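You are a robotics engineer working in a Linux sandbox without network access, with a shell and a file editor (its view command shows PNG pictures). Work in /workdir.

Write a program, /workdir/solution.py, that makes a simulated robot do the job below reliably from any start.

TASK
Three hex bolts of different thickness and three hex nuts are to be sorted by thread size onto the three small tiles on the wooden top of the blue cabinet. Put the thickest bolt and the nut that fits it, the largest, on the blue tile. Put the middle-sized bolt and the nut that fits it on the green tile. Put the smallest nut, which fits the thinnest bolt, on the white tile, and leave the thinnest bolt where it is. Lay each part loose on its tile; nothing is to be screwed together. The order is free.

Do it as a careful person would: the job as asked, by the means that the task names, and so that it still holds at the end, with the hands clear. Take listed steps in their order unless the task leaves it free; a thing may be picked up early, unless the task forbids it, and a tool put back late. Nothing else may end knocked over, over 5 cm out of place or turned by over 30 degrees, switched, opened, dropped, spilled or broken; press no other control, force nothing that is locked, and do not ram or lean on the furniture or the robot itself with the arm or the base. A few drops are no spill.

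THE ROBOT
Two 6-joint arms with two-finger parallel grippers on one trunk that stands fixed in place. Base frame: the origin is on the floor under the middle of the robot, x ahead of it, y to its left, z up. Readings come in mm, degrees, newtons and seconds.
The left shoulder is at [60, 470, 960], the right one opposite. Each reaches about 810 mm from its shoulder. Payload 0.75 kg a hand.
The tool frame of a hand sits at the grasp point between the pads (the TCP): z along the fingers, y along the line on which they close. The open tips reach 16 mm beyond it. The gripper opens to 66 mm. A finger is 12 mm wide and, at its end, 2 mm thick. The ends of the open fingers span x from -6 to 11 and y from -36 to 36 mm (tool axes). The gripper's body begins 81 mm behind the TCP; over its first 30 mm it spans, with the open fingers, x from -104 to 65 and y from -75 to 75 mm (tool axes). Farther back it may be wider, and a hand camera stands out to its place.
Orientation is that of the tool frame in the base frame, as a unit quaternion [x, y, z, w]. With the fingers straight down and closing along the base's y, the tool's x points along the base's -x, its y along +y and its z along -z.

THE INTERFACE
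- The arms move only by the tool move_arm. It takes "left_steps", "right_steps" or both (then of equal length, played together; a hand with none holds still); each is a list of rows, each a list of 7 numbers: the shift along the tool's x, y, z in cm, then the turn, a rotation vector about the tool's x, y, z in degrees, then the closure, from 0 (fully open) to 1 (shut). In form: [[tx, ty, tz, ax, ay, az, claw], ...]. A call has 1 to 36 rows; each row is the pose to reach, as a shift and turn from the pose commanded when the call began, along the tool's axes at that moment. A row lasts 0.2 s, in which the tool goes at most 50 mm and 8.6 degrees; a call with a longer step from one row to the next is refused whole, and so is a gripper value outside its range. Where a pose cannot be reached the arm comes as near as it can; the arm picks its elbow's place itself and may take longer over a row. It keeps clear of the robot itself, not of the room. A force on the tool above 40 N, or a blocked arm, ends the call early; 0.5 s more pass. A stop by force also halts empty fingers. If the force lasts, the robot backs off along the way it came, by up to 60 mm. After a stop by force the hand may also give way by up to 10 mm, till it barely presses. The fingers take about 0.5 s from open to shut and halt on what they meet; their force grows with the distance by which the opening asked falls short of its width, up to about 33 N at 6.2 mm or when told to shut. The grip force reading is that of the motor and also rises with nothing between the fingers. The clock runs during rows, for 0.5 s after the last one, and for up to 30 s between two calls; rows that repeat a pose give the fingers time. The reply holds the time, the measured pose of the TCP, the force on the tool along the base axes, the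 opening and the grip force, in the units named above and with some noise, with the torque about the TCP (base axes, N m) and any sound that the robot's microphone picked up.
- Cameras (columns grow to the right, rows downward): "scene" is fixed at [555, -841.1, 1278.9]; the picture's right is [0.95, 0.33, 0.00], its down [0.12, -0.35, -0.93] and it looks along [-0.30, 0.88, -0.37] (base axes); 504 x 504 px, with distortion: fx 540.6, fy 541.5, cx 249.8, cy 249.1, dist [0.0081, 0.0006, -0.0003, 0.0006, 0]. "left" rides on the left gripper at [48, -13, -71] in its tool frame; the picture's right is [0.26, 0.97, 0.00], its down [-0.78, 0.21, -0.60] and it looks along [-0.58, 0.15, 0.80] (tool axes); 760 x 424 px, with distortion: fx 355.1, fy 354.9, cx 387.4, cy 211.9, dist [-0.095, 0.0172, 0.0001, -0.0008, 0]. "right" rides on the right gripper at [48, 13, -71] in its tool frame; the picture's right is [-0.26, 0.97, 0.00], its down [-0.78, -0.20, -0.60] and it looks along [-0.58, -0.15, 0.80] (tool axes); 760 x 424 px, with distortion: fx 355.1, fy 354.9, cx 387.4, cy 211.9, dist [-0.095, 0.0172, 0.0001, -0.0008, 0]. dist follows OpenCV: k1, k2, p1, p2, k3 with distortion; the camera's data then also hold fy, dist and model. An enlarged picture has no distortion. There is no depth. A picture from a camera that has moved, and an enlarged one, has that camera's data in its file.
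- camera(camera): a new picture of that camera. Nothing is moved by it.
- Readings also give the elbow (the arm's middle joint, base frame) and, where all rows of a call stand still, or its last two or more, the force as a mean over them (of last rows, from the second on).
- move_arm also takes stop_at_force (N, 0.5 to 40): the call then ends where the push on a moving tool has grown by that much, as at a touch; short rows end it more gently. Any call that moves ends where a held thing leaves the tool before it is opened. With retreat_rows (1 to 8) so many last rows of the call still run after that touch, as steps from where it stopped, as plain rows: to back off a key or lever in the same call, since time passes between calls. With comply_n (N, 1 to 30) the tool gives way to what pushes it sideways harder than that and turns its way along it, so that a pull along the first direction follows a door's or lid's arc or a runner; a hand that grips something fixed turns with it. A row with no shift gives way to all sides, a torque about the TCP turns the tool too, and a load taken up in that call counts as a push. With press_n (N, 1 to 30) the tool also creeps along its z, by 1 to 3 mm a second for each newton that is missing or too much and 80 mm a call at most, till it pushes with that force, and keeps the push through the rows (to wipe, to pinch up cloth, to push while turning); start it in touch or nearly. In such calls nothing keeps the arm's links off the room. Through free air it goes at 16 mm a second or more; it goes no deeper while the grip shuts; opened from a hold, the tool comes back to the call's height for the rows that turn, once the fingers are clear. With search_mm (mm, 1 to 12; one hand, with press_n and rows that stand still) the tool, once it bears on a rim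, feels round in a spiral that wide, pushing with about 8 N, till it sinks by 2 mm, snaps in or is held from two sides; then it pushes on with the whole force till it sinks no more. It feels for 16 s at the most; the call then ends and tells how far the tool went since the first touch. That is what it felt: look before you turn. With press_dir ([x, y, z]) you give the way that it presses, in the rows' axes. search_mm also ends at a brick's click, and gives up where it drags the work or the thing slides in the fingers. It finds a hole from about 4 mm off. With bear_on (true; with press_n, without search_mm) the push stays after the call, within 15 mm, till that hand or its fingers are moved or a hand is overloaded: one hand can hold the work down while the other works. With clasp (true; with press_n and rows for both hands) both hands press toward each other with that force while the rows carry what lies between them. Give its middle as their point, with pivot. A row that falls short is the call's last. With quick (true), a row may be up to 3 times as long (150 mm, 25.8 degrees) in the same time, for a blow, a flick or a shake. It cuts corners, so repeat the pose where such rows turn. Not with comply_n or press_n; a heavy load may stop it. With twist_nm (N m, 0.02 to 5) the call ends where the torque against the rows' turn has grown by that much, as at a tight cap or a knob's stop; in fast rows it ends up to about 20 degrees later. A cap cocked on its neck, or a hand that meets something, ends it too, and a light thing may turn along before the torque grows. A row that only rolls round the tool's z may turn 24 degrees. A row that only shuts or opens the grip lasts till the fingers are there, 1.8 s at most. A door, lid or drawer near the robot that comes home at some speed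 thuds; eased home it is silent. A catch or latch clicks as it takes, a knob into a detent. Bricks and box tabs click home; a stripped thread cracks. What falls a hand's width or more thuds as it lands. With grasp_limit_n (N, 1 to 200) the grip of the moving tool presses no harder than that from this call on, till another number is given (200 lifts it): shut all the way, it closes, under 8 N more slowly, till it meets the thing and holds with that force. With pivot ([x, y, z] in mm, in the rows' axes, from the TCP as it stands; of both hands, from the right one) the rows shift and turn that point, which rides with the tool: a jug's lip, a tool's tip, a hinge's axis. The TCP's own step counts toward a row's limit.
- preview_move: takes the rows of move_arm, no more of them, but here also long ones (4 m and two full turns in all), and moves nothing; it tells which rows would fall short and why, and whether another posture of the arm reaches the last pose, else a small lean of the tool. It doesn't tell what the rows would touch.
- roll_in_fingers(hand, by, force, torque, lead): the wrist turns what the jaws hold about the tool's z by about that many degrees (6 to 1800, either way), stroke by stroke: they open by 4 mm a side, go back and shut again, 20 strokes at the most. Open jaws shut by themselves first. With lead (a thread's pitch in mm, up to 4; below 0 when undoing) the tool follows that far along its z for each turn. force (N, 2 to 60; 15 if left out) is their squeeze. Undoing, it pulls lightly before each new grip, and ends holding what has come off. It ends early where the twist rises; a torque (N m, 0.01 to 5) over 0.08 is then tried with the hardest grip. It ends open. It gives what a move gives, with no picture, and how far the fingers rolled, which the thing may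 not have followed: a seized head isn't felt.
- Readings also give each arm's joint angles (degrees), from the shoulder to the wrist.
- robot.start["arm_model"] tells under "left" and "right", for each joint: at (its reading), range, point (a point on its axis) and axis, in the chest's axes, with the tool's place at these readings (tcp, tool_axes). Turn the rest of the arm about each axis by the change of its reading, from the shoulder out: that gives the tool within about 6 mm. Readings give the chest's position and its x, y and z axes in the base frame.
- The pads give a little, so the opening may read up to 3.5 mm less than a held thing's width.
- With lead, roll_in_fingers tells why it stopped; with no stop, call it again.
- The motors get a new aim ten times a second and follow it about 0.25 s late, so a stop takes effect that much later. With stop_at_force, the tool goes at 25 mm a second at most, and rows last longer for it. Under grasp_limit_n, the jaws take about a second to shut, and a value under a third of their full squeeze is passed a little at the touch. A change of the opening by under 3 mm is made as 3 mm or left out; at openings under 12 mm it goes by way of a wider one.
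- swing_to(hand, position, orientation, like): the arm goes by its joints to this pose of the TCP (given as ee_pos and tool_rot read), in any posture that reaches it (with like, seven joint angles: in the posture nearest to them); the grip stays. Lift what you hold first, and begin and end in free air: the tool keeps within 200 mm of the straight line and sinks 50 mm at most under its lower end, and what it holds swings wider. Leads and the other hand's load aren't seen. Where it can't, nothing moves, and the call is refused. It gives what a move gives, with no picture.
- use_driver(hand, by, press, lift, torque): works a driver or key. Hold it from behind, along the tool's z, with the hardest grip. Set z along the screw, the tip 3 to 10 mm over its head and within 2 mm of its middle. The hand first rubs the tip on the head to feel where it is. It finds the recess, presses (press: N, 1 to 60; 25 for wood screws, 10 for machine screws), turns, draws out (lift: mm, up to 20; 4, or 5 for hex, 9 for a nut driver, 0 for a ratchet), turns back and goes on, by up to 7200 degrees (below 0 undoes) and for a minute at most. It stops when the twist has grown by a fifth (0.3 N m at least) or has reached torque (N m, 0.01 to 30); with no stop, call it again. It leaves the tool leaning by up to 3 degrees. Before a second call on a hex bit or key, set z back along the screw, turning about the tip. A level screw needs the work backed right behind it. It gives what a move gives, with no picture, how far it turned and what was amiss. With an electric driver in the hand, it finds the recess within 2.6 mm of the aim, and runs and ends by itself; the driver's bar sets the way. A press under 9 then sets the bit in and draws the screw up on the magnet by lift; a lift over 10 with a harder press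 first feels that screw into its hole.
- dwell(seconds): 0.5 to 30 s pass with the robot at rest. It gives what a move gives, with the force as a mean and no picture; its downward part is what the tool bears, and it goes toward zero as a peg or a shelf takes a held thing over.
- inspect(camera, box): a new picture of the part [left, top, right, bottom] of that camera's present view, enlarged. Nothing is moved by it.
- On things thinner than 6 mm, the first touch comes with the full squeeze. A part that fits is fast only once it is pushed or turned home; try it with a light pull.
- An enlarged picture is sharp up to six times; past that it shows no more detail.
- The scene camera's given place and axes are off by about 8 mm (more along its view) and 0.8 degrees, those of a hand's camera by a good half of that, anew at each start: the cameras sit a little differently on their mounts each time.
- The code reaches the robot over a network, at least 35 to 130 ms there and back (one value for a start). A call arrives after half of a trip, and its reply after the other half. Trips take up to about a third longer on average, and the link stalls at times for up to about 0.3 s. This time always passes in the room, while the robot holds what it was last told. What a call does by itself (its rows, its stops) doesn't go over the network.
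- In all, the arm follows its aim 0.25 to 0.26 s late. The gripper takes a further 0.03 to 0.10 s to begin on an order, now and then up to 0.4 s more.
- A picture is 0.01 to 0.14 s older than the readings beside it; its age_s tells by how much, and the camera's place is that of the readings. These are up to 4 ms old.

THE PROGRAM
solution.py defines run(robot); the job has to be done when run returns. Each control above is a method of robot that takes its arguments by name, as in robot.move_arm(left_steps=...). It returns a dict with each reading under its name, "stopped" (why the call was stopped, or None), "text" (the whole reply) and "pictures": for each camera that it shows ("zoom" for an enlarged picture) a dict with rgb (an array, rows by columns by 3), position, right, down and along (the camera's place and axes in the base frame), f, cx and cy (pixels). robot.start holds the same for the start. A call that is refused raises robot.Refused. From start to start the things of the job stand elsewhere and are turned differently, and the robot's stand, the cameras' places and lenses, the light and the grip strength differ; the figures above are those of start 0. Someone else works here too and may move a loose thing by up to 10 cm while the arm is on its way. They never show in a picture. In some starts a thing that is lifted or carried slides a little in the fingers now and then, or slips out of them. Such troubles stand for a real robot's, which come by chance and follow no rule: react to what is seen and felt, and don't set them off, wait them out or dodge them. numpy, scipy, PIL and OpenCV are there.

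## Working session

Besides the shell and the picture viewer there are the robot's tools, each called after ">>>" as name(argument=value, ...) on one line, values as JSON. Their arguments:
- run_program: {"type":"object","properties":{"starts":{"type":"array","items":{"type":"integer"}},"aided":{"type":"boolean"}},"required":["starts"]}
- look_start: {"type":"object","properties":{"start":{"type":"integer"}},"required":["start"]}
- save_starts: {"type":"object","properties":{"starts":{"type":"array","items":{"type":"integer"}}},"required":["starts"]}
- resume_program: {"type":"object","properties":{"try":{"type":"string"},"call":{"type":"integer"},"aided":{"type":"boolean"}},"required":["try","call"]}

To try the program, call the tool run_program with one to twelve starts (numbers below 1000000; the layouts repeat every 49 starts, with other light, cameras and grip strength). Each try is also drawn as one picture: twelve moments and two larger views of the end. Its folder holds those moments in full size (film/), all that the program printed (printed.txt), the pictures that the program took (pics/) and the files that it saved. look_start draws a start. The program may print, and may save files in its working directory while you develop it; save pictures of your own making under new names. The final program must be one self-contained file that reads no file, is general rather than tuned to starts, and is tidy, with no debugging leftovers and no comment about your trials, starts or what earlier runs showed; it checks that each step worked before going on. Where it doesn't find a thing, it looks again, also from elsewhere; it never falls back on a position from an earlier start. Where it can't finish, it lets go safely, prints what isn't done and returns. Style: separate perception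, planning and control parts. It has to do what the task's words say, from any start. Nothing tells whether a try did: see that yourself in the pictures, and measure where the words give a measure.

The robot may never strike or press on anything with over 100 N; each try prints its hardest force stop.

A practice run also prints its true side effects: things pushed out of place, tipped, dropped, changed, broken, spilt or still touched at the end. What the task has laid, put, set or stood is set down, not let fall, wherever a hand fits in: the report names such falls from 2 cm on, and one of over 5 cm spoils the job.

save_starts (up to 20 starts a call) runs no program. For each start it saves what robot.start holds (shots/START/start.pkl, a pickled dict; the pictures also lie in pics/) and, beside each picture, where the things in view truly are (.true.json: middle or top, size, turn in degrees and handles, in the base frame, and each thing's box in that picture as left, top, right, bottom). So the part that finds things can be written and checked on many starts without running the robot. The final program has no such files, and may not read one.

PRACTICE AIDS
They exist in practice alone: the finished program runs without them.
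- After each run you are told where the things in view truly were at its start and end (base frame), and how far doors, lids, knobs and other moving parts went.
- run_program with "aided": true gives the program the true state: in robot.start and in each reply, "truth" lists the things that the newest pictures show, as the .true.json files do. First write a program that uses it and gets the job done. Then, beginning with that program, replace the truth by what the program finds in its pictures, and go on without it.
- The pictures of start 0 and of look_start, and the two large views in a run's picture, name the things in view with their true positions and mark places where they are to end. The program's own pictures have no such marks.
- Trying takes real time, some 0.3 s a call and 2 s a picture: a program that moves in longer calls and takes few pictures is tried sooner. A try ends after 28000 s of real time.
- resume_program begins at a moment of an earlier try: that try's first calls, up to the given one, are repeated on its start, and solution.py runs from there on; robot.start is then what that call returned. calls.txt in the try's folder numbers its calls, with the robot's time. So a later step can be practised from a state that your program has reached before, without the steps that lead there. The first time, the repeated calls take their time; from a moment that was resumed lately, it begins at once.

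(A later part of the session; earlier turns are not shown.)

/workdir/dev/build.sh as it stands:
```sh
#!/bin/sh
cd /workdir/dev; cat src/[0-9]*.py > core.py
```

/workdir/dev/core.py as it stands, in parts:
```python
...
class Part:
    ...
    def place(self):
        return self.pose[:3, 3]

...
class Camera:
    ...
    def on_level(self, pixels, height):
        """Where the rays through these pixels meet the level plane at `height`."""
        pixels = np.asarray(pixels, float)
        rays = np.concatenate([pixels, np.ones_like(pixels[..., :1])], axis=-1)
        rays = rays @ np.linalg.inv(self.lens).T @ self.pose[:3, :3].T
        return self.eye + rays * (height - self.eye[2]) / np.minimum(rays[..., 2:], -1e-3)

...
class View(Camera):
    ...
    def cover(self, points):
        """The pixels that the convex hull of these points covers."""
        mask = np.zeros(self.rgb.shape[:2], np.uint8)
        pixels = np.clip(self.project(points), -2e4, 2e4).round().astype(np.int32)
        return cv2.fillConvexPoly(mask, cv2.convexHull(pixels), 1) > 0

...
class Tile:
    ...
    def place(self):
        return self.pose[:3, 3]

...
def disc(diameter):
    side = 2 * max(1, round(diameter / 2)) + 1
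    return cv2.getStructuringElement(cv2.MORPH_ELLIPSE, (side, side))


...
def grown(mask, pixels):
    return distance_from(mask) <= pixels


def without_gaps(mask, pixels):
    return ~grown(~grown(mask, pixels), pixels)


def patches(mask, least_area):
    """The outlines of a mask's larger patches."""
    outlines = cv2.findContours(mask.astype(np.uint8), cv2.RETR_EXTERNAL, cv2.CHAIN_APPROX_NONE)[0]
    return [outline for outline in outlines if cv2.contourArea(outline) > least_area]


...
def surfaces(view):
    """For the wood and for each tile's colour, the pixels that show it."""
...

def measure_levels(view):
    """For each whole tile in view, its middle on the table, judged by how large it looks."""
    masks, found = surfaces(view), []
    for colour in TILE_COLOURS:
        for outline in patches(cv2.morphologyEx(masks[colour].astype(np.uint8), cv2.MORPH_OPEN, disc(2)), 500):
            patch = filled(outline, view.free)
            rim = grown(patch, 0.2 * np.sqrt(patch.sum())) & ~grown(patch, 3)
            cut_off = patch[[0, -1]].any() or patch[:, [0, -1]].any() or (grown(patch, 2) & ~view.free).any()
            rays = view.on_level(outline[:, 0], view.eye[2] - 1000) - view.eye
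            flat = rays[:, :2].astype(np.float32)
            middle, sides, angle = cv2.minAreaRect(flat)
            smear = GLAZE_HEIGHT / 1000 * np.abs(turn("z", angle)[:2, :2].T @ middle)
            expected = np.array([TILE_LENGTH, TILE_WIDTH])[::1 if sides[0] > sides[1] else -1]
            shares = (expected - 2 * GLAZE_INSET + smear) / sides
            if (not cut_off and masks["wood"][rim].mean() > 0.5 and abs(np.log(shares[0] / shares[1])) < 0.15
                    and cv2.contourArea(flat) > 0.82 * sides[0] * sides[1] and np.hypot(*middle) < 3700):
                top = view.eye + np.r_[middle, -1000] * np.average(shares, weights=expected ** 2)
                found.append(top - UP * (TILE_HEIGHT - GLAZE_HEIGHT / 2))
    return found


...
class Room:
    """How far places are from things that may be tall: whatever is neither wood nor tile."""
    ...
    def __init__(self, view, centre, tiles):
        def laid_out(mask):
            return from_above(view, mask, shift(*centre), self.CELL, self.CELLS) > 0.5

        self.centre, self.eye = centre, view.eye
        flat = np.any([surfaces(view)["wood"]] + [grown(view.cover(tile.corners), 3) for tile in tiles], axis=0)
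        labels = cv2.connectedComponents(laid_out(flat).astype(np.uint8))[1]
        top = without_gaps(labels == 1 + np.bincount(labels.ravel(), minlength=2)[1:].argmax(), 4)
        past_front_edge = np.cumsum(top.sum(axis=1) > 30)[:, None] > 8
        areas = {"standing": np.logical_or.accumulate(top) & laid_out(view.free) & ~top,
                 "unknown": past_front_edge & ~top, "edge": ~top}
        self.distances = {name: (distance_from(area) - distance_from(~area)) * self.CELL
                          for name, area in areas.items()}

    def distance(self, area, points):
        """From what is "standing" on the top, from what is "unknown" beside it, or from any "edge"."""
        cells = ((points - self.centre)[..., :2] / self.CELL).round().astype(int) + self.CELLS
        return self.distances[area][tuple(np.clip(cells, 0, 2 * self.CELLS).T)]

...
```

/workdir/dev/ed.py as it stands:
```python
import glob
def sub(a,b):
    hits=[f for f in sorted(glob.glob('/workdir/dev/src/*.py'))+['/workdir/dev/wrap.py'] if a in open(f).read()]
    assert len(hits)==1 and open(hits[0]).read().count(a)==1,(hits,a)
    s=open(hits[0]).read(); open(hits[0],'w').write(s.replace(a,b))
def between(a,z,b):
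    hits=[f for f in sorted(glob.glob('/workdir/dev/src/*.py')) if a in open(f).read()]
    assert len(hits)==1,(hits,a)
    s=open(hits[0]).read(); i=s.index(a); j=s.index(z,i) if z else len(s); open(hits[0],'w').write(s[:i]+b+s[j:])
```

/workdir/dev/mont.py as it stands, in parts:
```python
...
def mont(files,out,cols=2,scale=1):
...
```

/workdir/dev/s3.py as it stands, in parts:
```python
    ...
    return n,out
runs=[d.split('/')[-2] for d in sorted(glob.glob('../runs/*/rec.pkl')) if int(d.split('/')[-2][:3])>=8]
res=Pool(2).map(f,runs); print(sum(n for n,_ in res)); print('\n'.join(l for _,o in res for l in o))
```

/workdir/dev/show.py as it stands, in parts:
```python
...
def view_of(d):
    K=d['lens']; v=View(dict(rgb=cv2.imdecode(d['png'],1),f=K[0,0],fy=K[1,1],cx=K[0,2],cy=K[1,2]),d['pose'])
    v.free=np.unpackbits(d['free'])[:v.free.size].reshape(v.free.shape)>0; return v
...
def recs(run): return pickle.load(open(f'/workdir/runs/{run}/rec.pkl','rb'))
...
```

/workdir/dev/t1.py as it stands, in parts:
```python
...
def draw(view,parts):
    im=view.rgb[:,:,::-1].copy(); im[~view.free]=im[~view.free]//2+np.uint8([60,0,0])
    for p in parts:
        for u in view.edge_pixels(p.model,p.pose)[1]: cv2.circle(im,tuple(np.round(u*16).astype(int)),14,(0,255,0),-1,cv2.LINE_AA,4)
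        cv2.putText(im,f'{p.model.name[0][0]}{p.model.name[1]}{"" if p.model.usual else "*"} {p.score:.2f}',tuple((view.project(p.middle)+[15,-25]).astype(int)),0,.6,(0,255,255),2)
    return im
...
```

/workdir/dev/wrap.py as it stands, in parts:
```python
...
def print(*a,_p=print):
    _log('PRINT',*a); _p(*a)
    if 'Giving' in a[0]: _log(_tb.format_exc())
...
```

```bash
cd /workdir/runs; grep -v -E 'zoom|full|CHART' 012_start255/trace.txt | sed 's/\.0\b//g' | grep -B8 -A3 'STOPPED.*limit' | cut -c1-135; echo; for s in 255 205; do echo == $s; grep -E 'PLAN|PRINT|INJECT|sight|touch|grip 0|TRUTH.*ten hex nut' 012_start$s/trace.txt | sed 's/\.0\b//g; s/  */ /g' | cut -c1-125 | head -75; done
```

```text
107  186.6 INJECT size ('bolt', 8) 10
107  186.6 PLAN b10 right | pick [ 268 -102  878] facing 51 lean 0 roll 0 open 30 cost 0 | drop [ 470 -272  886] facing -19 lean 0 roll
108  232.3       mv r [ 243.3 -133  973.5] err [-2.2 -1.1  0.9] F [1.4 1 6] w 66
109  232.3 sight 71 b10 -> b10 0.47 d [  5.5  16.7 -32.5] yaw -3 tilt [ 0.6 -3.7]
110  235.4       mv r [ 261.8 -109.4  918.5] err [-2 -0.7  4.9] F [ -8.8 -14.9   8.7] w 41.8
111  235.4 sight 72 b10 -> b10 0.43 d [-2.8 -6.6 22.1] yaw -1 tilt [ 0.2 -1]
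112  237.3       mv r [ 268.5 -101.9  894.5] err [-7.2  1.7  6.7] F [-16.7 -18.2  15.9] w 29.5
113  237.3 sight 73 b10 -> b10 0.56 d [ 0.7 -1.2 -0.4] yaw 0 tilt [-0.2 -0.6]
114  239.1 STOPPED stopped in row 4 (right hand): the force on the tool passed its limit at 52 N (the readings are from after the stop)
114  239.1 PRINT M8 bolt: the right arm stopped: stopped in row 4 (right hand): the force on the tool passed its limit at 52 N (the rea
115  240.7    text stops so far: 1, the hardest at 52 N
115  240.7       mv r [260.4 -98.8 927.1] err [1.9 2.8 6.9] F [ 0.9  0.5 -8.4] w 29.8
--
134  246.1 INJECT size ('nut', 8) 10
134  246.1 PLAN n10 right | pick [ 286 -166  878] facing 25 lean 0 roll 0 open 36 cost 0.1 | drop [ 426 -239  886] facing 32 lean 0 rol
135  301.5       mv r [ 250 -183.1  973.5] err [ 1.2  3.1 -1.6] F [1.2 0.9 6.3] w 65.8
136  301.5 sight 91 n10 -> n10 0.56 d [ 13.8 -18.5 -31.1] yaw -3 tilt [1 1.2]
137  304.1       mv r [ 276.9 -169.8  918.5] err [2.7 0.1 1.3] F [ 0  2.4 15.9] w 47.8
138  304.1 sight 92 n10 -> n10 0.59 d [-6  3.8 19.7] yaw -1 tilt [0.5 0.3]
139  305.8       mv r [ 286.1 -166  894.5] err [ 2.3 -4.1  5.3] F [-16.4 -23.2  15.2] w 37
140  305.8 sight 93 n10 -> n10 0.69 d [-0.3 -1.6 -0.9] yaw -0 tilt [-1.1  1.4]
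141  307.5 STOPPED stopped in row 4 (right hand): the force on the tool passed its limit at 53 N (the readings are from after the stop)
141  307.5 PRINT M8 nut: the right arm stopped: stopped in row 4 (right hand): the force on the tool passed its limit at 53 N (the read
142  309.1    text stops so far: 2, the hardest at 53 N
142  309.1       mv r [ 288.9 -169.1  925.8] err [0.9 2.5 6.2] F [-0.3  0.5 -8.9] w 35.8

== 255
 28 12.7 INJECT size ('bolt', 10) 8
 28 12.7 PLAN b8 left | pick [283 127 878] facing -1 lean 0 roll 0 open 28 cost 0.4 | drop [462 131 886] facing -10 lean 0 ro
 30 72.6 sight 19 b8 -> b8 0.40 d [ 21.6 4.4 -13.5] yaw 0 tilt [2.7 0.5]
 32 75.9 sight 20 b8 -> b8 0.32 d [-14.9 -4.6 -2.9] yaw -0 tilt [1.7 2.4]
 32 75.9 PRINT M10 bolt: the hand's camera does not see it there; looking again.
 67 152.8 INJECT size ('nut', 10) 8
 67 152.8 PLAN n8 left | pick [374 48 878] facing -47 lean 10 roll 0 open 33 cost 0.3 | drop [483 134 886] facing -38 lean 10
 69 159.6 sight 48 n8 -> n8 0.56 d [-8.9 13.5 38.7] yaw 0 tilt [-1.1 -0.7]
 71 161.6 sight 49 n8 -> n8 0.73 d [ 3.9 -3.3 -1.6] yaw -0 tilt [-0.5 -0.5]
 73 163.7 sight 50 n8 -> n8 0.71 d [ 2.6 -3.3 -4.5] yaw 0 tilt [-0.2 -0.3]
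 82 175 touch [ 0.5 -0.1 -9.9] F [ 2.5 -3.4 6.4] fric 6.3 origin [ 6.7 -3.5 -32.3] tilt [-0.4 -1.2]
 83 175 sight 51 n8 -> n8 0.80 d [ 1.1 -0.5 -5.9] yaw 0 tilt [-0 -0.1]
 84 176.9 grip 0 w 0 tip [374.4 47.1 874.6] F [ 2.5 -3.9 5.9]
 84 176.9 PRINT M10 nut: the fingers hold something 0 mm wide; looking again.
107 186.6 INJECT size ('bolt', 8) 10
107 186.6 PLAN b10 right | pick [ 268 -102 878] facing 51 lean 0 roll 0 open 30 cost 0 | drop [ 470 -272 886] facing -19 lean
109 232.3 sight 71 b10 -> b10 0.47 d [ 5.5 16.7 -32.5] yaw -3 tilt [ 0.6 -3.7]
111 235.4 sight 72 b10 -> b10 0.43 d [-2.8 -6.6 22.1] yaw -1 tilt [ 0.2 -1]
113 237.3 sight 73 b10 -> b10 0.56 d [ 0.7 -1.2 -0.4] yaw 0 tilt [-0.2 -0.6]
114 239.1 PRINT M8 bolt: the right arm stopped: stopped in row 4 (right hand): the force on the tool passed its limit at 52 N
134 246.1 INJECT size ('nut', 8) 10
134 246.1 PLAN n10 right | pick [ 286 -166 878] facing 25 lean 0 roll 0 open 36 cost 0.1 | drop [ 426 -239 886] facing 32 lea
136 301.5 sight 91 n10 -> n10 0.56 d [ 13.8 -18.5 -31.1] yaw -3 tilt [1 1.2]
138 304.1 sight 92 n10 -> n10 0.59 d [-6 3.8 19.7] yaw -1 tilt [0.5 0.3]
140 305.8 sight 93 n10 -> n10 0.69 d [-0.3 -1.6 -0.9] yaw -0 tilt [-1.1 1.4]
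141 307.5 PRINT M8 nut: the right arm stopped: stopped in row 4 (right hand): the force on the tool passed its limit at 53 N 
160 314.1 INJECT size ('nut', 6) 8
160 314.1 PLAN n8 right | pick [345 -79 878] facing 27 lean 10 roll 0 open 33 cost 0.4 | drop [433 -66 886] facing 47 lean 10
162 365.9 sight 110 n8 -> n8 0.54 d [ 31.6 -8 -38.6] yaw -3 tilt [ 0.7 -0.3]
162 365.9 PRINT M6 nut: it lies well off its charted place; looking again.
177 372.9 PLAN b10 left | pick [283 127 878] facing -1 lean 0 roll 0 open 30 cost 1.4 | drop [462 131 886] facing 5 lean 0 ro
179 418.4 sight 123 b10 -> b10 0.63 d [10.3 -1.7 8.8] yaw -0 tilt [-1 0.4]
181 421.3 sight 124 b10 -> b10 0.66 d [-0.2 -0.4 -0.4] yaw 0 tilt [-1.1 0]
183 423.6 sight 125 b10 -> b10 0.72 d [ 0.1 -0 0.2] yaw -0 tilt [-0.6 0]
188 430 touch [-0 -0.6 1.1] F [ 0.3 -1.4 -1.4] fric 6.3 origin [-5.2 1.2 -8.2] tilt [-0.3 -0.1]
189 430 sight 126 b10 -> b10 0.65 d [0.3 0 0.1] yaw -0 tilt [-0.3 -0.3]
190 432.1 grip 0 w 8.5 tip [282.8 126.7 879.6] F [ 0.9 -1.6 -0.5]
192 434.8 PRINT M10 bolt: the left arm stopped: stopped in row 1 (left hand): the force on the tool changed by as much as was
193 436.2 grip 0 w 8.5 tip [284.5 126.1 916.3] F [ 3.4 -4.3 2.3]
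205 452.7 touch [ 2.1 -4.4 3.6] F [ 4.8 -5.5 -3.5] fric 6.3 origin [-5.1 1.7 -8.2] tilt [-0.4 0]
221 461.7 PLAN n10 left | pick [374 48 878] facing -107 lean 10 roll 0 open 36 cost 0.7 | drop [473 132 886] facing -39 lean 
223 510.8 sight 139 n10 -> n10 0.90 d [-8.1 -5.5 1.5] yaw 0 tilt [0.7 0.1]
225 513.2 sight 140 n10 -> n10 0.81 d [1.7 0.9 0.4] yaw -1 tilt [ 1.3 -0.7]
227 515.4 sight 141 n10 -> n10 0.79 d [ 0.5 -0.5 -0] yaw 0 tilt [ 1 -0.4]
234 524.1 touch [ 0.7 -0.5 -0.2] F [-1.7 2.2 -2.3] fric 6.3 origin [ -4.5 8.4 -10.1] tilt [-0.8 -1.2]
235 524.1 sight 142 n10 -> n10 0.82 d [-0.1 0.1 -0.1] yaw 0 tilt [ 0.6 -0.2]
236 526.1 grip 0 w 17.2 tip [375.4 44.9 879.6] F [ 3.7 -4.2 -0.1]
237 527.9 TRUTH size ten hex nut [375, 41, 892] -> [375, 40, 932] 43
238 531.6 TRUTH size ten hex nut [375, 40, 932] -> [468, 126, 929] 139
240 533.4 TRUTH size ten hex nut [468, 126, 929] -> [467, 125, 909] 139
241 534.4 PRINT M10 nut: the left arm stopped: stopped in row 1 (left hand): the force on the tool changed by as much as was 
242 535.8 grip 0 w 15.2 tip [472.2 131.3 895.1] F [ 9.3 -7.2 2.1]
243 537.1 TRUTH size ten hex nut [467, 126, 907] -> [467, 125, 944] 139
244 540.7 TRUTH size ten hex nut [467, 125, 944] -> [373, 41, 941] 71
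245 542.7 TRUTH size ten hex nut [373, 41, 941] -> [373, 42, 914] 72
246 543.7 TRUTH size ten hex nut [373, 42, 914] -> [374, 41, 921] 71
246 543.7 touch [ 1 -1.8 29] F [ 16.1 -19.1 1.6] fric 6.3 origin [ -5.2 8.7 -10] tilt [-0.9 -1.4]
247 546.2 TRUTH size ten hex nut [374, 41, 921] -> [380, 25, 896] 49
269 555.2 PLAN b8 right | pick [ 207 -414 878] facing -1 lean 0 roll 10 open 18 cost 7.4 | drop [ 470 -272 886] facing -20 le
271 615.4 sight 163 b8 -> b8 0.35 d [ 57.3 38.2 -11.5] yaw -8 tilt [0.7 1.5]
271 615.4 PRINT M8 bolt: it lies well off its charted place; looking again.
292 621.6 PLAN n8 right | pick [ 286 -167 878] facing 85 lean 0 roll 0 open 33 cost 0.1 | drop [ 452 -259 886] facing 27 lean
294 688.5 sight 182 n8 -> n8 0.81 d [-9 -0 2] yaw -3 tilt [-1.3 0.2]
296 690.9 sight 183 n8 -> n8 0.76 d [ 0.2 -0.5 -1.9] yaw -1 tilt [-0.9 -1]
298 692.9 sight 184 n8 -> n8 0.78 d [ 0.1 -0.9 0.3] yaw 0 tilt [1.4 0.1]
304 700.5 touch [ 1.1 0.6 -0.2] F [-5.8 -7.1 -2.6] fric 15 origin [ 5.5 11.3 -10.5] tilt [-3 -0.4]
305 700.5 sight 185 n8 -> n8 0.73 d [ 0.3 -0 0.5] yaw -0 tilt [1.2 0]
306 702.5 grip 0 w 13.5 tip [ 287.4 -165.7 878] F [-2.7 -2.7 -0.2]
319 719.6 touch [ 0.7 1 -0.3] F [-4.7 -2.4 -2.9] fric 15 origin [ 3.5 11.3 -11] tilt [-3 -0.8]
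343 727.6 PLAN n6 right | pick [345 -79 878] facing 87 lean 0 roll 0 open 30 cost 0.2 | drop [433 -66 886] facing 47 lean 10 
345 797.6 sight 207 n6 -> n6 0.74 d [ 1.4 0.9 -0.3] yaw -2 tilt [ 1.1 -0.6]
347 800.1 sight 208 n6 -> n6 0.79 d [-0.2 -0.1 -0.2] yaw -2 tilt [-1.8 -0.6]
349 802.2 sight 209 n6 -> n6 0.74 d [-0.2 -0.7 0.8] yaw 0 tilt [0.9 0.2]
358 813.5 touch [ 0 0.1 -0.2] F [-2.2 -1 -0.4] fric 15 origin [ 1.7 13.3 -11.2] tilt [-3.4 -0.9]
359 813.5 sight 210 n6 -> n6 0.76 d [ 0.2 -0.2 0.6] yaw -0 tilt [0.8 0.5]
== 205
 18 12.6 INJECT size ('bolt', 10) 8
 18 12.6 PLAN b8 left | pick [375 21 903] facing -140 lean 10 roll 10 open 28 cost 2.9 | drop [500 125 911] facing -53 lean 1
 22 48.7 sight 9 b8 -> b8 0.59 d [-29 -23.5 -5.4] yaw 5 tilt [-1 -0.2]
 22 48.7 PRINT M10 bolt: it lies well off its charted place; looking again.
 34 59.7 INJECT size ('nut', 10) 8
 34 59.7 PLAN n8 left | pick [324 -31 903] facing -43 lean 20 roll 0 open 33 cost 1.2 | drop [508 105 911] facing -39 lean 20
 36 91.5 sight 19 n8 -> n8 0.66 d [-35.2 18.2 13.1] yaw 5 tilt [ 5.5 -0]
 36 91.5 PRINT M10 nut: it lies well off its charted place; looking again.
 48 98.9 INJECT size ('bolt', 8) 10
 48 98.9 PLAN b10 right | pick [ 298 -125 903] facing 7 lean 0 roll 0 open 30 cost 0.3 | drop [ 484 -202 911] facing 92 lean 
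 52 127.9 sight 29 b10 -> b10 0.27 d [ 2.1 -16.2 -23.3] yaw 5 tilt [-0.2 -1.1]
 52 127.9 PRINT M8 bolt: the hand's camera does not see it there; looking again.
 64 135.4 INJECT size ('nut', 8) 10
 64 135.4 PLAN n10 right | pick [ 327 -188 903] facing 67 lean 0 roll 0 open 36 cost 0.1 | drop [ 484 -202 911] facing 47 lea
 66 164.6 sight 39 n10 -> n10 0.35 d [ -4.8 -18.9 -3.1] yaw 5 tilt [-2.8 0]
 68 166.7 sight 40 n10 -> n10 0.28 d [ 0.4 -1 -3.5] yaw -0 tilt [-1.4 1.3]
 68 166.7 PRINT M8 nut: the hand's camera does not see it there; looking again.
 80 175 INJECT size ('nut', 6) 8
 80 175 PLAN n8 right | pick [ 345 -110 903] facing 9 lean 0 roll 0 open 33 cost 0.2 | drop [424 -54 911] facing 49 lean 10 r
 82 202.8 sight 50 n8 -> n8 0.29 d [-13.6 -14.7 -14.6] yaw 5 tilt [-0.3 0.9]
 82 202.8 PRINT M6 nut: the hand's camera does not see it there; looking again.
 94 209.6 PLAN b10 left | pick [375 21 903] facing 40 lean 10 roll -10 open 30 cost 3.4 | drop [500 125 911] facing -53 lean 
 96 236.7 sight 60 b10 -> b10 0.56 d [-21.8 2.1 -23.6] yaw 1 tilt [4.9 1]
 98 239.6 sight 61 b10 -> b10 0.88 d [ 3.6 -0.5 1.8] yaw 3 tilt [ 1.8 -0.1]
100 241.9 sight 62 b10 -> b10 0.86 d [ 0.5 -2 0.6] yaw -0 tilt [0.5 0.3]
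106 249.2 touch [0.7 0.3 1.7] F [ 3.5 -7.1 1] fric 6.8 origin [-9.5 -4.1 12.8] tilt [ 0.8 -5.2]
107 249.2 sight 63 b10 -> b10 0.85 d [0.5 0.4 0.3] yaw 0 tilt [0.3 0.1]
108 251.3 grip 0 w 8.6 tip [377 21.4 907.9] F [ 9.3 -15.7 4.3]
110 253.8 PRINT M10 bolt: the left arm stopped: stopped in row 1 (left hand): the force on the tool changed by as much as was
111 255.2 grip 0 w 8.6 tip [377.6 22.7 941.6] F [-1.9 4.1 -1.2]
115 260.6 touch [ 1.5 -1.7 20.5] F [-1.8 3.7 -7.7] fric 6.8 origin [-10.6 -4.7 12.4] tilt [ 0.9 -5.4]
128 269.5 PLAN n10 left | pick [324 -31 903] facing -103 lean 20 roll 0 open 36 cost 1.4 | drop [508 105 911] facing -38 lean
130 301.4 sight 73 n10 -> n10 0.94 d [ -1.2 -14.4 8.2] yaw 3 tilt [1.4 2]
132 303.9 sight 74 n10 -> n10 0.86 d [-1 2.6 -2.2] yaw 0 tilt [0.5 1.1]
134 305.9 sight 75 n10 -> n10 0.82 d [0.1 1.1 0] yaw -0 tilt [0.8 0.3]
140 313.4 touch [ 0.7 -0 0.2] F [-1.6 0.8 -3.2] fric 6.8 origin [-13.2 -0.2 9.8] tilt [ 2.3 -6.4]
141 313.4 sight 76 n10 -> n10 0.79 d [ 0.6 -0.6 -0.1] yaw 0 tilt [0.4 0.2]
142 315.3 grip 0 w 17.4 tip [323.4 -31.6 905.3] F [-6.8 8.5 -0.2]
143 317.1 TRUTH size ten hex nut [313, -45, 893] -> [314, -44, 928] -132
144 320.7 TRUTH size ten hex nut [314, -44, 928] -> [498, 89, 924] -71
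146 322.2 TRUTH size ten hex nut [498, 89, 924] -> [499, 88, 908] -71
147 323.2 TRUTH size ten hex nut [499, 88, 908] -> [498, 89, 905] -71
147 323.2 PRINT M10 nut: the left arm stopped: stopped in row 1 (left hand): the force on the tool changed by as much as was 
148 324.6 grip 0 w 17.4 tip [509.9 104.6 918.1] F [10 -8 1.8]
149 325.9 TRUTH size ten hex nut [498, 89, 904] -> [499, 90, 947] -71
150 329.6 TRUTH size ten hex nut [499, 90, 947] -> [315, -47, 943] -132
151 331.7 TRUTH size ten hex nut [315, -47, 943] -> [316, -46, 918] -132
152 332.7 TRUTH size ten hex nut [316, -46, 918] -> [318, -45, 923] -132
152 332.7 touch [ 4.9 1.3 30.7] F [ 2.1 -2.6 -6.9] fric 6.8 origin [-14.4 0.1 10] tilt [ 2.4 -6.6]
153 334.3 TRUTH size ten hex nut [318, -45, 923] -> [334, -56, 896] -132
177 343.1 PLAN b8 right | pick [ 298 -125 903] facing 7 lean 0 roll 0 open 28 cost 1.3 | drop [ 489 -223 911] facing 89 lean 
179 388.2 sight 99 b8 -> b8 0.45 d [-26.7 -17.3 -6.7] yaw 4 tilt [-2.1 -1.8]
179 388.2 PRINT M8 bolt: it lies well off its charted place; looking again.
204 395.8 PLAN n8 right | pick [ 327 -188 903] facing 7 lean 0 roll 0 open 33 cost 0.2 | drop [ 487 -212 911] facing 60 lean 
206 443.6 sight 122 n8 -> n8 0.71 d [-25.2 -18.5 -7.6] yaw 6 tilt [-4.6 -1.8]
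208 445.9 sight 123 n8 -> n8 0.74 d [-0.1 3.8 2.3] yaw -1 tilt [3.8 1.9]
210 447.9 sight 124 n8 -> n8 0.72 d [ 1.5 -0.1 0.5] yaw -0 tilt [2.2 1.7]
215 454.2 touch [ 0.5 1 -0.2] F [1.3 3.9 1.5] fric 6.5 origin [13.1 14.1 14.4] tilt [0.5 2.3]
216 454.2 sight 125 n8 -> n8 0.76 d [ 0.4 0.1 -0.3] yaw -0 tilt [1.3 1.1]
217 456.2 grip 0 w 13.8 tip [ 326.7 -188 903] F [1.8 3.1 0.1]
228 470.8 touch [ 0.6 0.7 -0.4] F [7.6 4.5 1.8] fric 6.5 origin [10.9 12.3 14.7] tilt [1 1.8]
259 479.9 PLAN n6 right | pick [ 345 -110 903] facing 69 lean 0 roll 0 open 30 cost 1.1 | drop [435 -54 911] facing 48 lean 1
261 537.5 sight 154 n6 -> n6 0.84 d [-6.2 2.9 0.4] yaw 4 tilt [-0.2 0]
263 540 sight 155 n6 -> n6 0.74 d [ 2.2 0.8 -0.1] yaw 0 tilt [0.3 0.6]
265 542.1 sight 156 n6 -> n6 0.75 d [ 0.7 -0.2 0.1] yaw 0 tilt [0.8 0.4]
271 549.6 touch [-0.4 -0.1 -0.8] F [-4.1 -4 -2] fric 7.3 origin [12.7 6.9 14.3] tilt [1.4 1.5]
272 549.6 sight 157 n6 -> n6 0.80 d [-0.1 0.1 -0.1] yaw -0 tilt [0.4 0]
273 551.6 grip 0 w 10.1 tip [ 345.4 -109.7 902.1] F [3.3 4.9 1.7]
285 566.6 touch [ 1.6 0.9 -0.8] F [-2.5 -1.7 -3.3] fric 7.3 origin [12.2 6.8 14.3] tilt [1.4 1.3]
312 575.3 PLAN b10 left | pick [382 14 903] facing -134 lean 10 roll 10 open 30 cost 3.7 | drop [500 125 911] facing -54 lean
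314 629.2 sight 182 b10 -> b10 0.80 d [23.5 5.5 2.9] yaw 1 tilt [0.9 1.4]
316 632.1 sight 183 b10 -> b10 0.90 d [-0.2 0.6 0.3] yaw 1 tilt [0.4 0.3]
318 634.5 sight 184 b10 -> b10 0.82 d [0.1 0.7 0.1] yaw 0 tilt [0.1 0]
324 642.1 touch [ 1.4 -0.3 1.3] F [ 10.8 -13.4 3.9] fric 6.8 origin [-13.8 -3.5 12.2] tilt [ 3 -7.1]
325 642.1 sight 185 b10 -> b10 0.82 d [ 0.6 -0.2 0.2] yaw 0 tilt [-0.1 -0.1]
```

```bash
cd /workdir/dev; grep -E 'CHART' ../runs/012_start255/trace.txt | cut -c1-170; awk '$1==269' ../runs/012_start255/trace.txt | cut -c1-150; grep 'sight.*b8' ../runs/012_start255/trace.txt | tail -7 | cut -c1-100
```

```text
 28   12.7 CHART b6:0.44[ 535 -412  878] b8:0.64[ 268 -102  878] b10:0.77[283 127 878] n6:0.80[345 -79 878] n8:0.89[ 286 -166  878] n10:0.82[374  48 878] missing []
 67  152.8 CHART b6:0.46[ 258 -105  878] b8:0.64[ 207 -414  878] b10:0.77[283 127 878] n6:0.80[345 -79 878] n8:0.90[ 286 -166  878] n10:0.82[374  48 878] missing []
107  186.6 CHART b6:0.44[ 207 -416  878] b8:0.64[ 268 -102  878] b10:0.77[283 127 878] n6:0.81[345 -79 878] n8:0.90[ 286 -166  878] n10:0.82[374  48 878] missing []
134  246.1 CHART b6:0.45[ 535 -412  878] b8:0.64[ 207 -414  878] b10:0.77[283 127 878] n6:0.80[345 -79 878] n8:0.90[ 286 -166  878] n10:0.82[374  48 878] missing []
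160  314.1 CHART b6:0.43[ 207 -416  878] b8:0.64[ 268 -102  878] b10:0.77[283 127 878] n6:0.80[345 -79 878] n8:0.88[ 286 -167  878] n10:0.83[374  48 878] missing []
177  372.9 CHART b6:0.68[477 -86 886] b8:0.64[ 268 -102  878] b10:0.77[283 127 878] n6:0.81[345 -79 878] n8:0.88[ 286 -167  878] n10:0.83[374  48 878] missing []
221  461.7 CHART b6:0.66[477 -86 886] b8:0.63[ 268 -102  878] b10:0.77[286 123 878] n6:0.81[345 -79 878] n8:0.88[ 286 -167  878] n10:0.82[374  48 878] missing []
269  555.2 CHART b6:0.44[ 535 -412  878] b8:0.64[ 207 -414  878] b10:0.77[286 123 878] n6:0.80[345 -79 878] n8:0.88[ 286 -167  878] n10*:0.65[382  31 878] missing []
292  621.6 CHART b6:0.44[ 535 -412  878] b8:0.64[ 268 -102  878] b10:0.77[286 123 878] n6:0.80[345 -79 878] n8:0.88[ 286 -167  878] n10*:0.65[382  31 878] missing []
343  727.6 CHART b6:0.67[477 -86 886] b8:0.64[ 207 -414  878] b10:0.77[286 123 878] n6:0.80[345 -79 878] n8:0.70[ 453 -259  886] n10*:0.66[382  31 878] missing []
399  843.3 CHART b6:0.65[477 -85 886] b8:0.64[ 268 -102  878] b10:0.77[286 123 878] n6:0.56[436 -65 886] n8:0.71[ 453 -259  886] n10*:0.65[382  31 878] missing []
447  955.5 CHART b6:0.66[477 -85 886] b8:0.64[ 268 -102  878] b10:0.73[464 131 886] n6:0.56[436 -65 886] n8:0.70[ 453 -259  886] n10*:0.65[382  31 878] missing []
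494 1066.3 CHART b6:0.65[477 -85 886] b8:0.64[ 207 -414  878] b10:0.72[464 131 886] n6:0.56[436 -65 886] n8:0.69[ 453 -259  886] n10*:0.80[526 137 886] missing []
520 1139.5 CHART b6:0.66[477 -85 886] b8:0.64[ 268 -102  878] b10:0.73[464 131 886] n6:0.56[436 -65 886] n8:0.71[ 453 -259  886] n10*:0.80[526 137 886] missing []
569 1249.5 CHART b6:0.66[477 -85 886] b8:0.62[ 419 -233  886] b10:0.72[464 131 886] n6:0.55[436 -65 886] n8:0.68[ 453 -259  886] n10*:0.80[526 137 886] missing []
269  555.2   zoom 162 [388.0 313.0 882.0] []
269  555.2 CHART b6:0.44[ 535 -412  878] b8:0.64[ 207 -414  878] b10:0.77[286 123 878] n6:0.80[345 -79 878] n8:0.88[ 286 -167  878] n10*:0.65[382  31 
269  555.2 PLAN b8 right | pick [ 207.0 -414.0  878.0] facing -1 lean 0 roll 10 open 18 cost 7.4 | drop [ 470.0 -272.0  886.0] facing -20 lean 0 roll 
271  615.4 sight 163 b8 -> b8 0.35 d [ 57.3  38.2 -11.5] yaw -8 tilt [0.7 1.5]
496 1130.1 sight 280 b8 -> b8 0.35 d [53.9 37.6 -6.3] yaw -3 tilt [ 4.3 -0.0]
498 1133.5 sight 281 b8 -> b8 0.32 d [  0.1   2.9 -10.3] yaw 1 tilt [1.1 1.1]
522 1208.8 sight 301 b8 -> b8 0.58 d [ 2.6 -2.2 -1.9] yaw -3 tilt [-1.0 -0.8]
524 1211.6 sight 302 b8 -> b8 0.62 d [-0.4  0.6  0.6] yaw -0 tilt [-1.4 -0.2]
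526 1214.0 sight 303 b8 -> b8 0.65 d [-0.0  0.3  0.3] yaw -0 tilt [-0.6 -0.3]
533 1221.6 sight 304 b8 -> b8 0.68 d [0.1 0.0 0.3] yaw -0 tilt [-0.5  0.4]
```

```bash
cd /workdir/dev; awk '$1<=28' ../runs/012_start255/trace.txt | grep -E 'zoom|full' | cut -c1-170; python3 show.py 4 .75 012_start255 0 $(awk '$1<=28' ../runs/012_start255/trace.txt | grep zoom | awk '{print $4}' | head -15)
```

```text
 10   12.7 full 0 level 878 {'green': array([ 452.0, -259.0]), 'blue': array([483.0, 134.0]), 'white': array([464.0, -79.0])}
 11   12.7   zoom 1 [282.0 126.0 882.0] [[('b10', 0.77), ('b8', 0.44)]]
 12   12.7   zoom 2 [376.0  46.0 882.0] [[('n10', 0.82), ('b10*', 0.5)], [('b8', 0.41), ('b10', 0.26)]]
 13   12.7   zoom 3 [ 287.0 -168.0  882.0] [[('n8', 0.89), ('b8*', 0.45)]]
 14   12.7   zoom 4 [ 268.0 -101.0  882.0] [[('b8', 0.64), ('b6', 0.4)]]
 15   12.7   zoom 5 [ 312.0 -416.0  882.0] [[('b6', 0.43), ('n10', 0.25)]]
 16   12.7   zoom 6 [ 629.0 -372.0  882.0] []
 17   12.7   zoom 7 [346.0 -80.0 882.0] [[('n6', 0.8), ('b6*', 0.39)]]
 18   12.7   zoom 8 [ 211.0 -421.0  882.0] [[('b8', 0.64), ('b6', 0.4)], [('b8', 0.4), ('b10', 0.21)]]
 19   12.7   zoom 9 [764.0 212.0 882.0] []
 20   12.7   zoom 10 [243.0 -24.0 882.0] []
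 21   12.7   zoom 11 [ 553.0 -432.0  882.0] [[('b6', 0.44), ('b8', 0.34)], [('b6', 0.41), ('b8', 0.3)]]
 22   12.7   zoom 12 [ 421.0 -430.0  882.0] []
 23   12.7   zoom 13 [242.0 255.0 882.0] []
 24   12.7   zoom 14 [ 680.0 -479.0  882.0] []
 25   12.7   zoom 15 [241.0 186.0 882.0] []
 26   12.7   zoom 16 [401.0 253.0 882.0] [[('n6*', 0.61), ('n8*', 0.53)]]
 27   12.7   zoom 17 [692.0 112.0 882.0] []
 28   12.7   zoom 18 [554.0 141.0 890.0] []
```

View /workdir/dev/v/m.png

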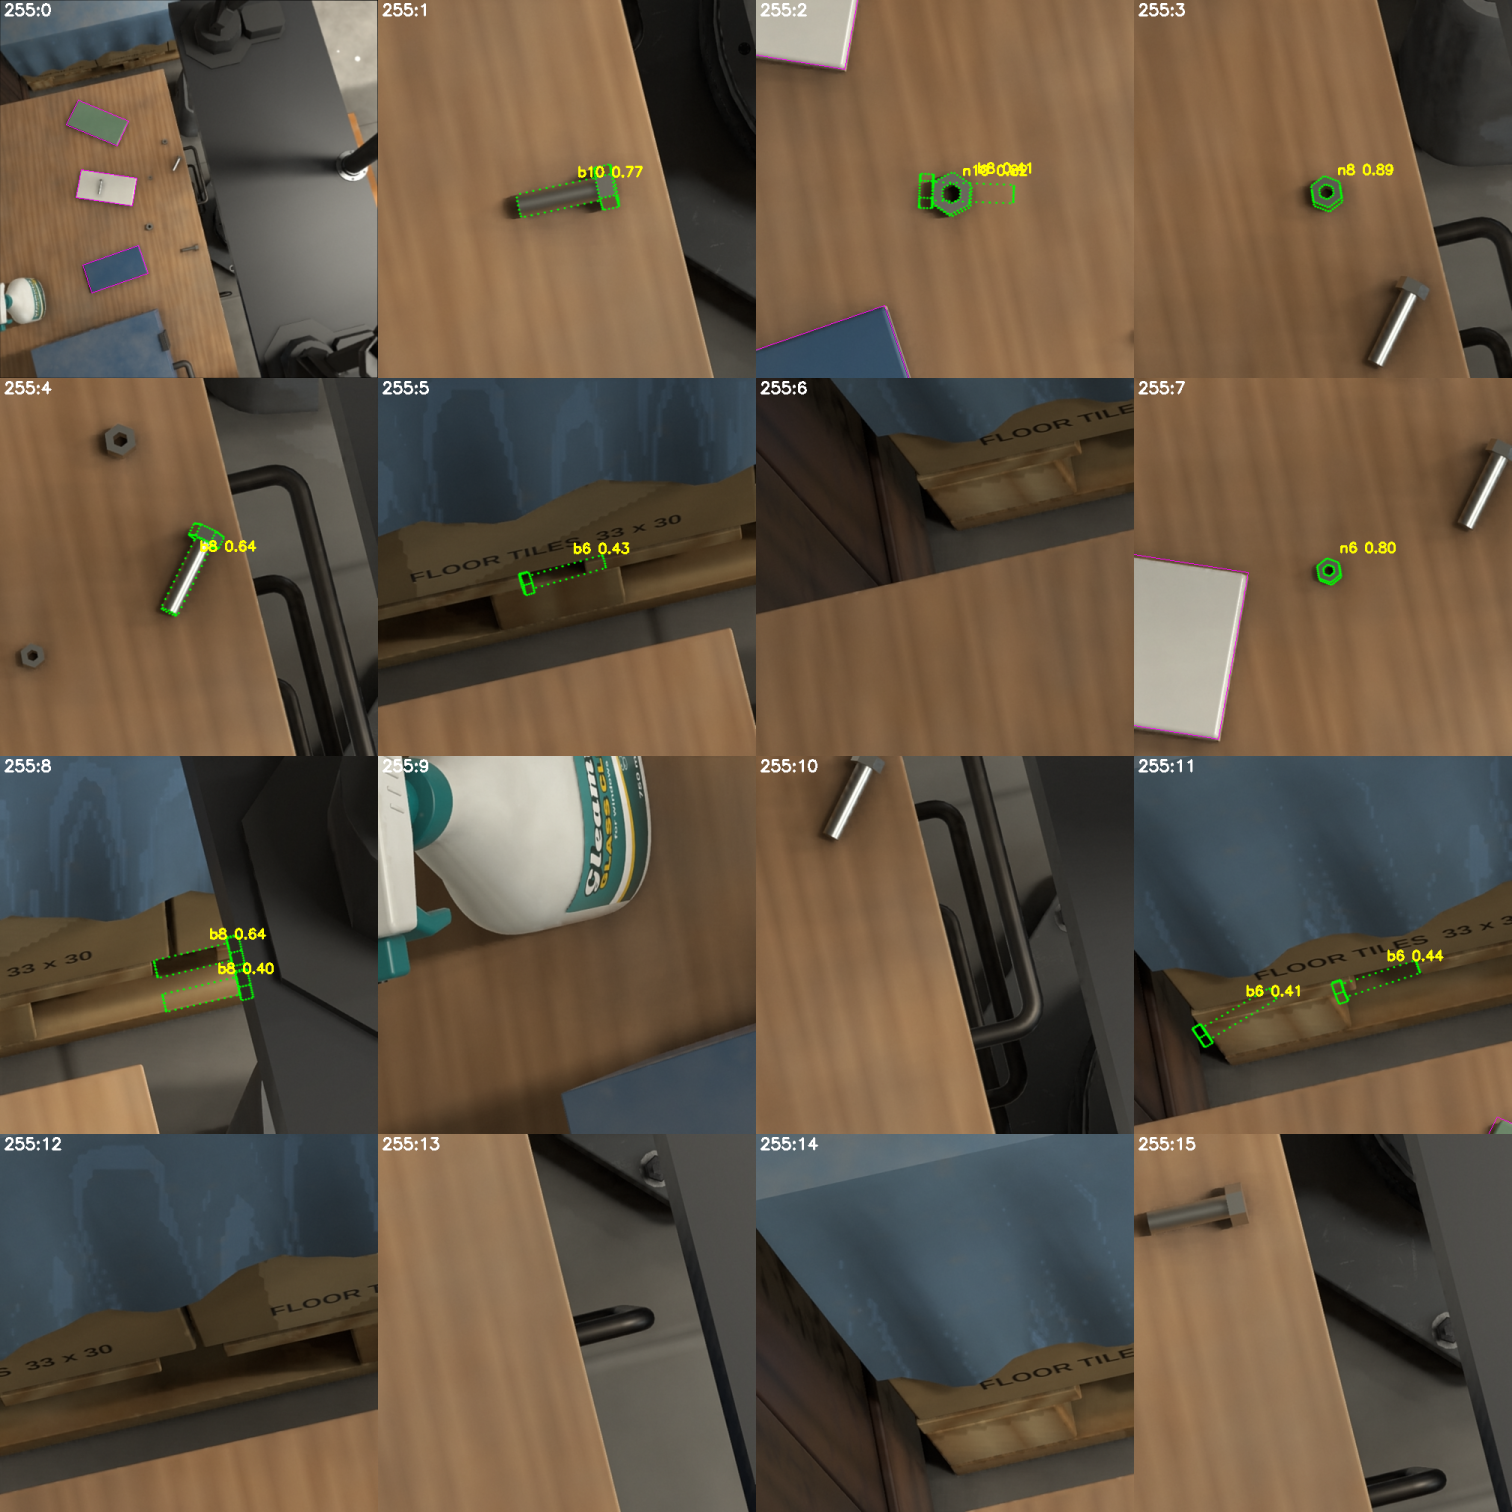

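```bash
cd /workdir/dev; cat > top1.py <<'E'
from show import *
from collections import defaultdict
ims=[]
for d in sorted(glob.glob('../runs/*/rec.pkl')):
    run=d.split('/')[-2]
    if int(run[:3])<6: continue
    R=recs(run); room=None; rows={}; first=True
    for i,r in enumerate(R):
        if r['kind']=='full':
            room=None
            if r['view']['lens'][0,2]<300:
                v=view_of(r['view']); room=Room(v,r['centre'],[Tile(k,p) for k,p in r['tiles'].items()])
                if first:
                    first=False; im=v.rgb[:,:,::-1].copy()
                    g=np.stack(np.meshgrid(np.arange(504),np.arange(504)),-1).reshape(-1,2)
                    m=(room.distance('edge',v.on_level(g,r['centre'][2]))>0).reshape(504,504)
                    cv2.drawContours(im,cv2.findContours(m.astype(np.uint8),cv2.RETR_LIST,cv2.CHAIN_APPROX_NONE)[0],-1,(0,255,0),2)
                    cv2.putText(im,run,(5,25),0,1,(255,255,255),2); ims.append(im)
        elif r['kind']=='zoom' and room:
            for p in map(part_of,r['res']):
                if p.score>.42:
                    k=tuple((p.place[:2]/25).round()); e=(round(float(room.distance('edge',p.middle))),round(float(room.distance('edge',r['target']))),f'{p.model.name[0][0]}{p.model.name[1]}',round(float(p.score),2),p.place[:2].round().astype(int).tolist())
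                    if k not in rows or e[3]>rows[k][3]: rows[k]=e
    print(run,[e for e in sorted(rows.values()) if min(e[:2])<12])
mont(ims,'v/m.png',7,.45)
E
python3 top1.py | sed "s/'//g" | cut -c1-330
```

```text
006_start0 []
006_start14 []
006_start16 []
006_start8 [(-12, 12, b10, 0.44, [680, 406])]
007_start1 [(5, 29, b8, 0.52, [300, 82])]
007_start2 []
007_start3 []
007_start5 []
007_start6 []
007_start7 [(-5, 5, b8, 0.47, [287, 709]), (-5, 7, b8, 0.44, [855, 402])]
008_start10 [(14, -5, n10, 0.43, [369, -486])]
008_start11 []
008_start13 []
008_start9 []
009_start12 []
009_start15 []
009_start17 [(5, 14, n8, 0.6, [672, -343])]
010_start12 []
010_start18 []
010_start19 []
011_start1030 []
011_start105 []
011_start155 []
011_start20092 []
011_start490003 []
011_start55 []
011_start735004 []
011_start980005 []
012_start205 [(5, 7, b6, 0.44, [248, -75])]
012_start255 [(-5, 7, n6, 0.61, [404, 258]), (24, 10, b6, 0.45, [535, -412])]
```

View /workdir/dev/v/m.png

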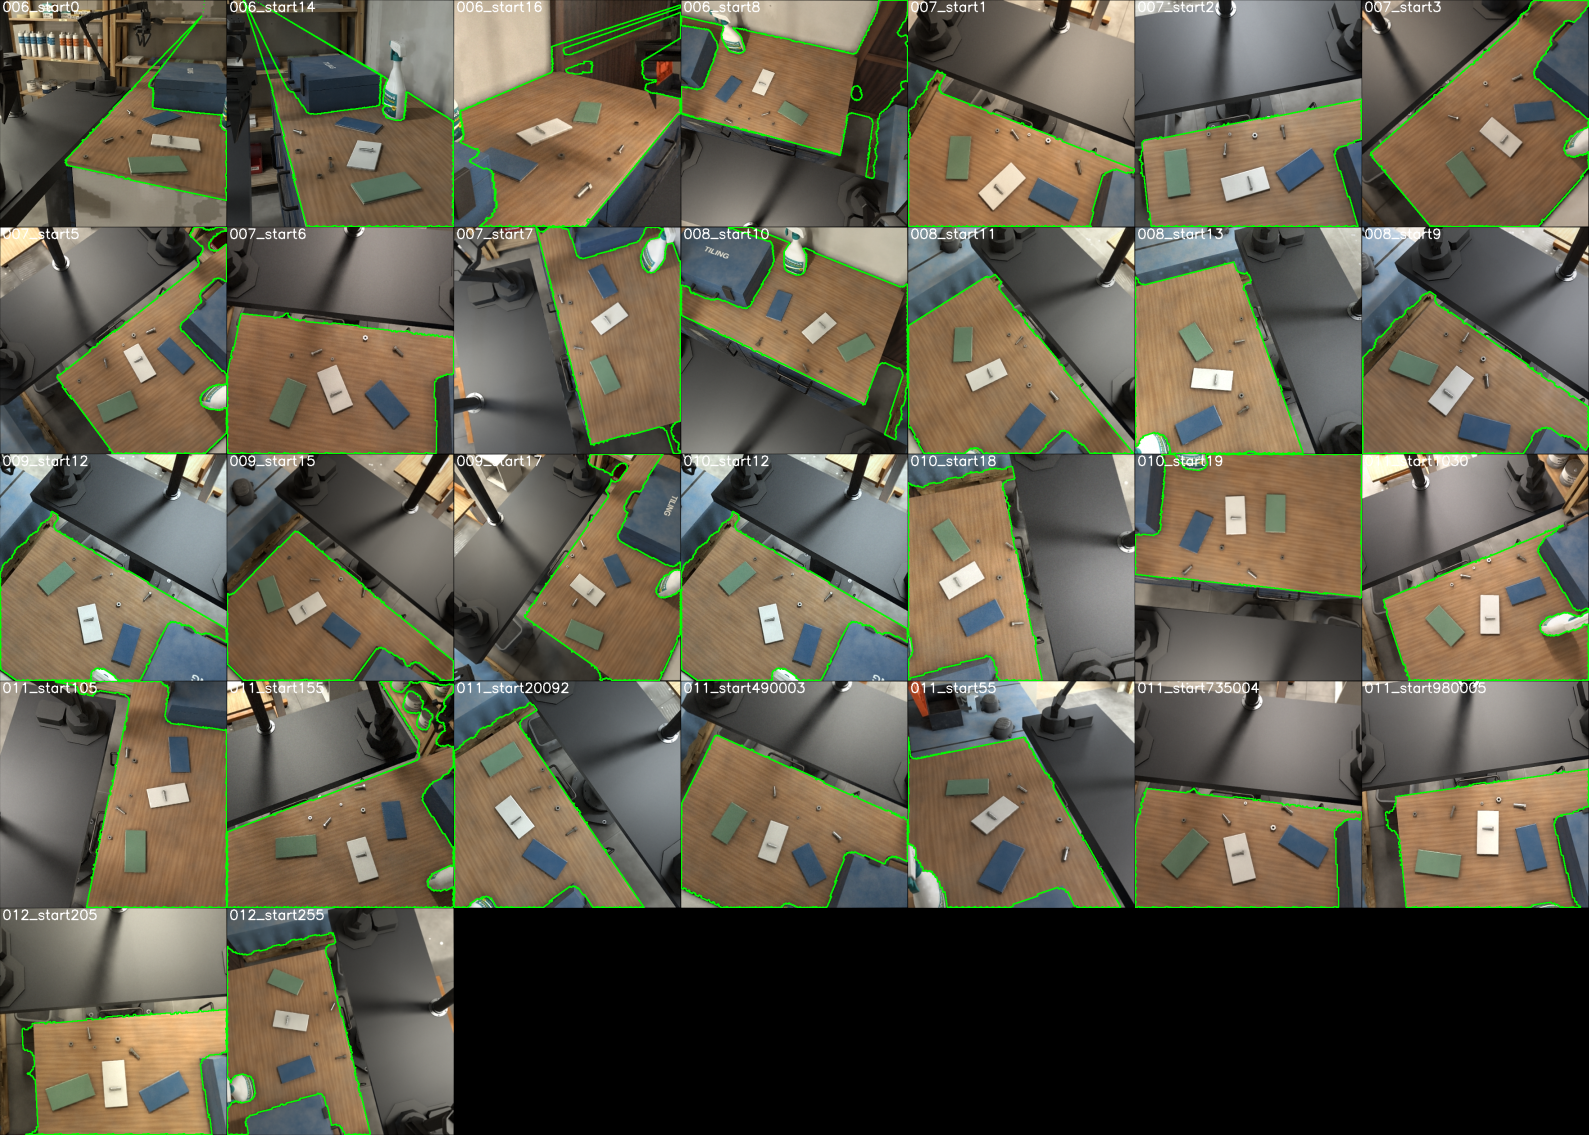

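```bash
cd /workdir/dev; cat > /tmp/e6.py <<'E'
from ed import *
sub('''def measure_levels(view):''','''def plain_wood(view):
    """The pixels of wood with no edge nearby, so that other wooden things come apart from the top."""
    light = np.log(cv2.GaussianBlur(view.rgb.mean(axis=2, dtype=np.float32), (0, 0), 1.0) + 4)
    return surfaces(view)["wood"] & (cv2.morphologyEx(light, cv2.MORPH_GRADIENT, disc(6)) < 0.25)


def measure_levels(view):''')
between('''        flat = np.any([surfaces(view)["wood"]]''','''        past_front_edge''','''        flat = np.any([plain_wood(view)] + [grown(view.cover(tile.corners), 10) for tile in tiles], axis=0)
        outlines = sorted(patches(laid_out(flat), 0), key=cv2.contourArea)
        top = without_gaps(cv2.drawContours(np.zeros((2 * self.CELLS + 1,) * 2, np.uint8), outlines[-1:], -1, 1, -1) > 0, 8)
        top = grown(top, 1.5)
''')
E
PYTHONPATH=. python3 /tmp/e6.py; ./build.sh; python3 top1.py | sed "s/'//g" | grep -v '\[\]$' | cut -c1-400
```

```text
006_start8 [(-153, -148, n6, 0.44, [421, -480]), (-7, -10, b10, 0.44, [680, 406])]
007_start1 [(-5, 24, b8, 0.52, [300, 82])]
007_start7 [(-10, -5, b8, 0.44, [855, 402]), (-7, -5, b8, 0.47, [287, 709])]
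008_start10 [(-119, -138, n10, 0.43, [369, -486])]
009_start12 [(-14, -14, b8, 0.42, [311, -386])]
009_start15 [(38, 10, b10, 0.78, [341, 132])]
009_start17 [(-5, -10, n8, 0.6, [672, -343])]
010_start18 [(-42, -55, b6, 0.49, [212, -344])]
011_start735004 [(14, 10, n6, 0.85, [257, 20])]
012_start205 [(-5, 5, b6, 0.44, [248, -75])]
012_start255 [(-60, -62, b8, 0.64, [207, -414]), (-47, -45, b6, 0.43, [317, -414]), (-43, -62, b6, 0.45, [535, -412])]
```

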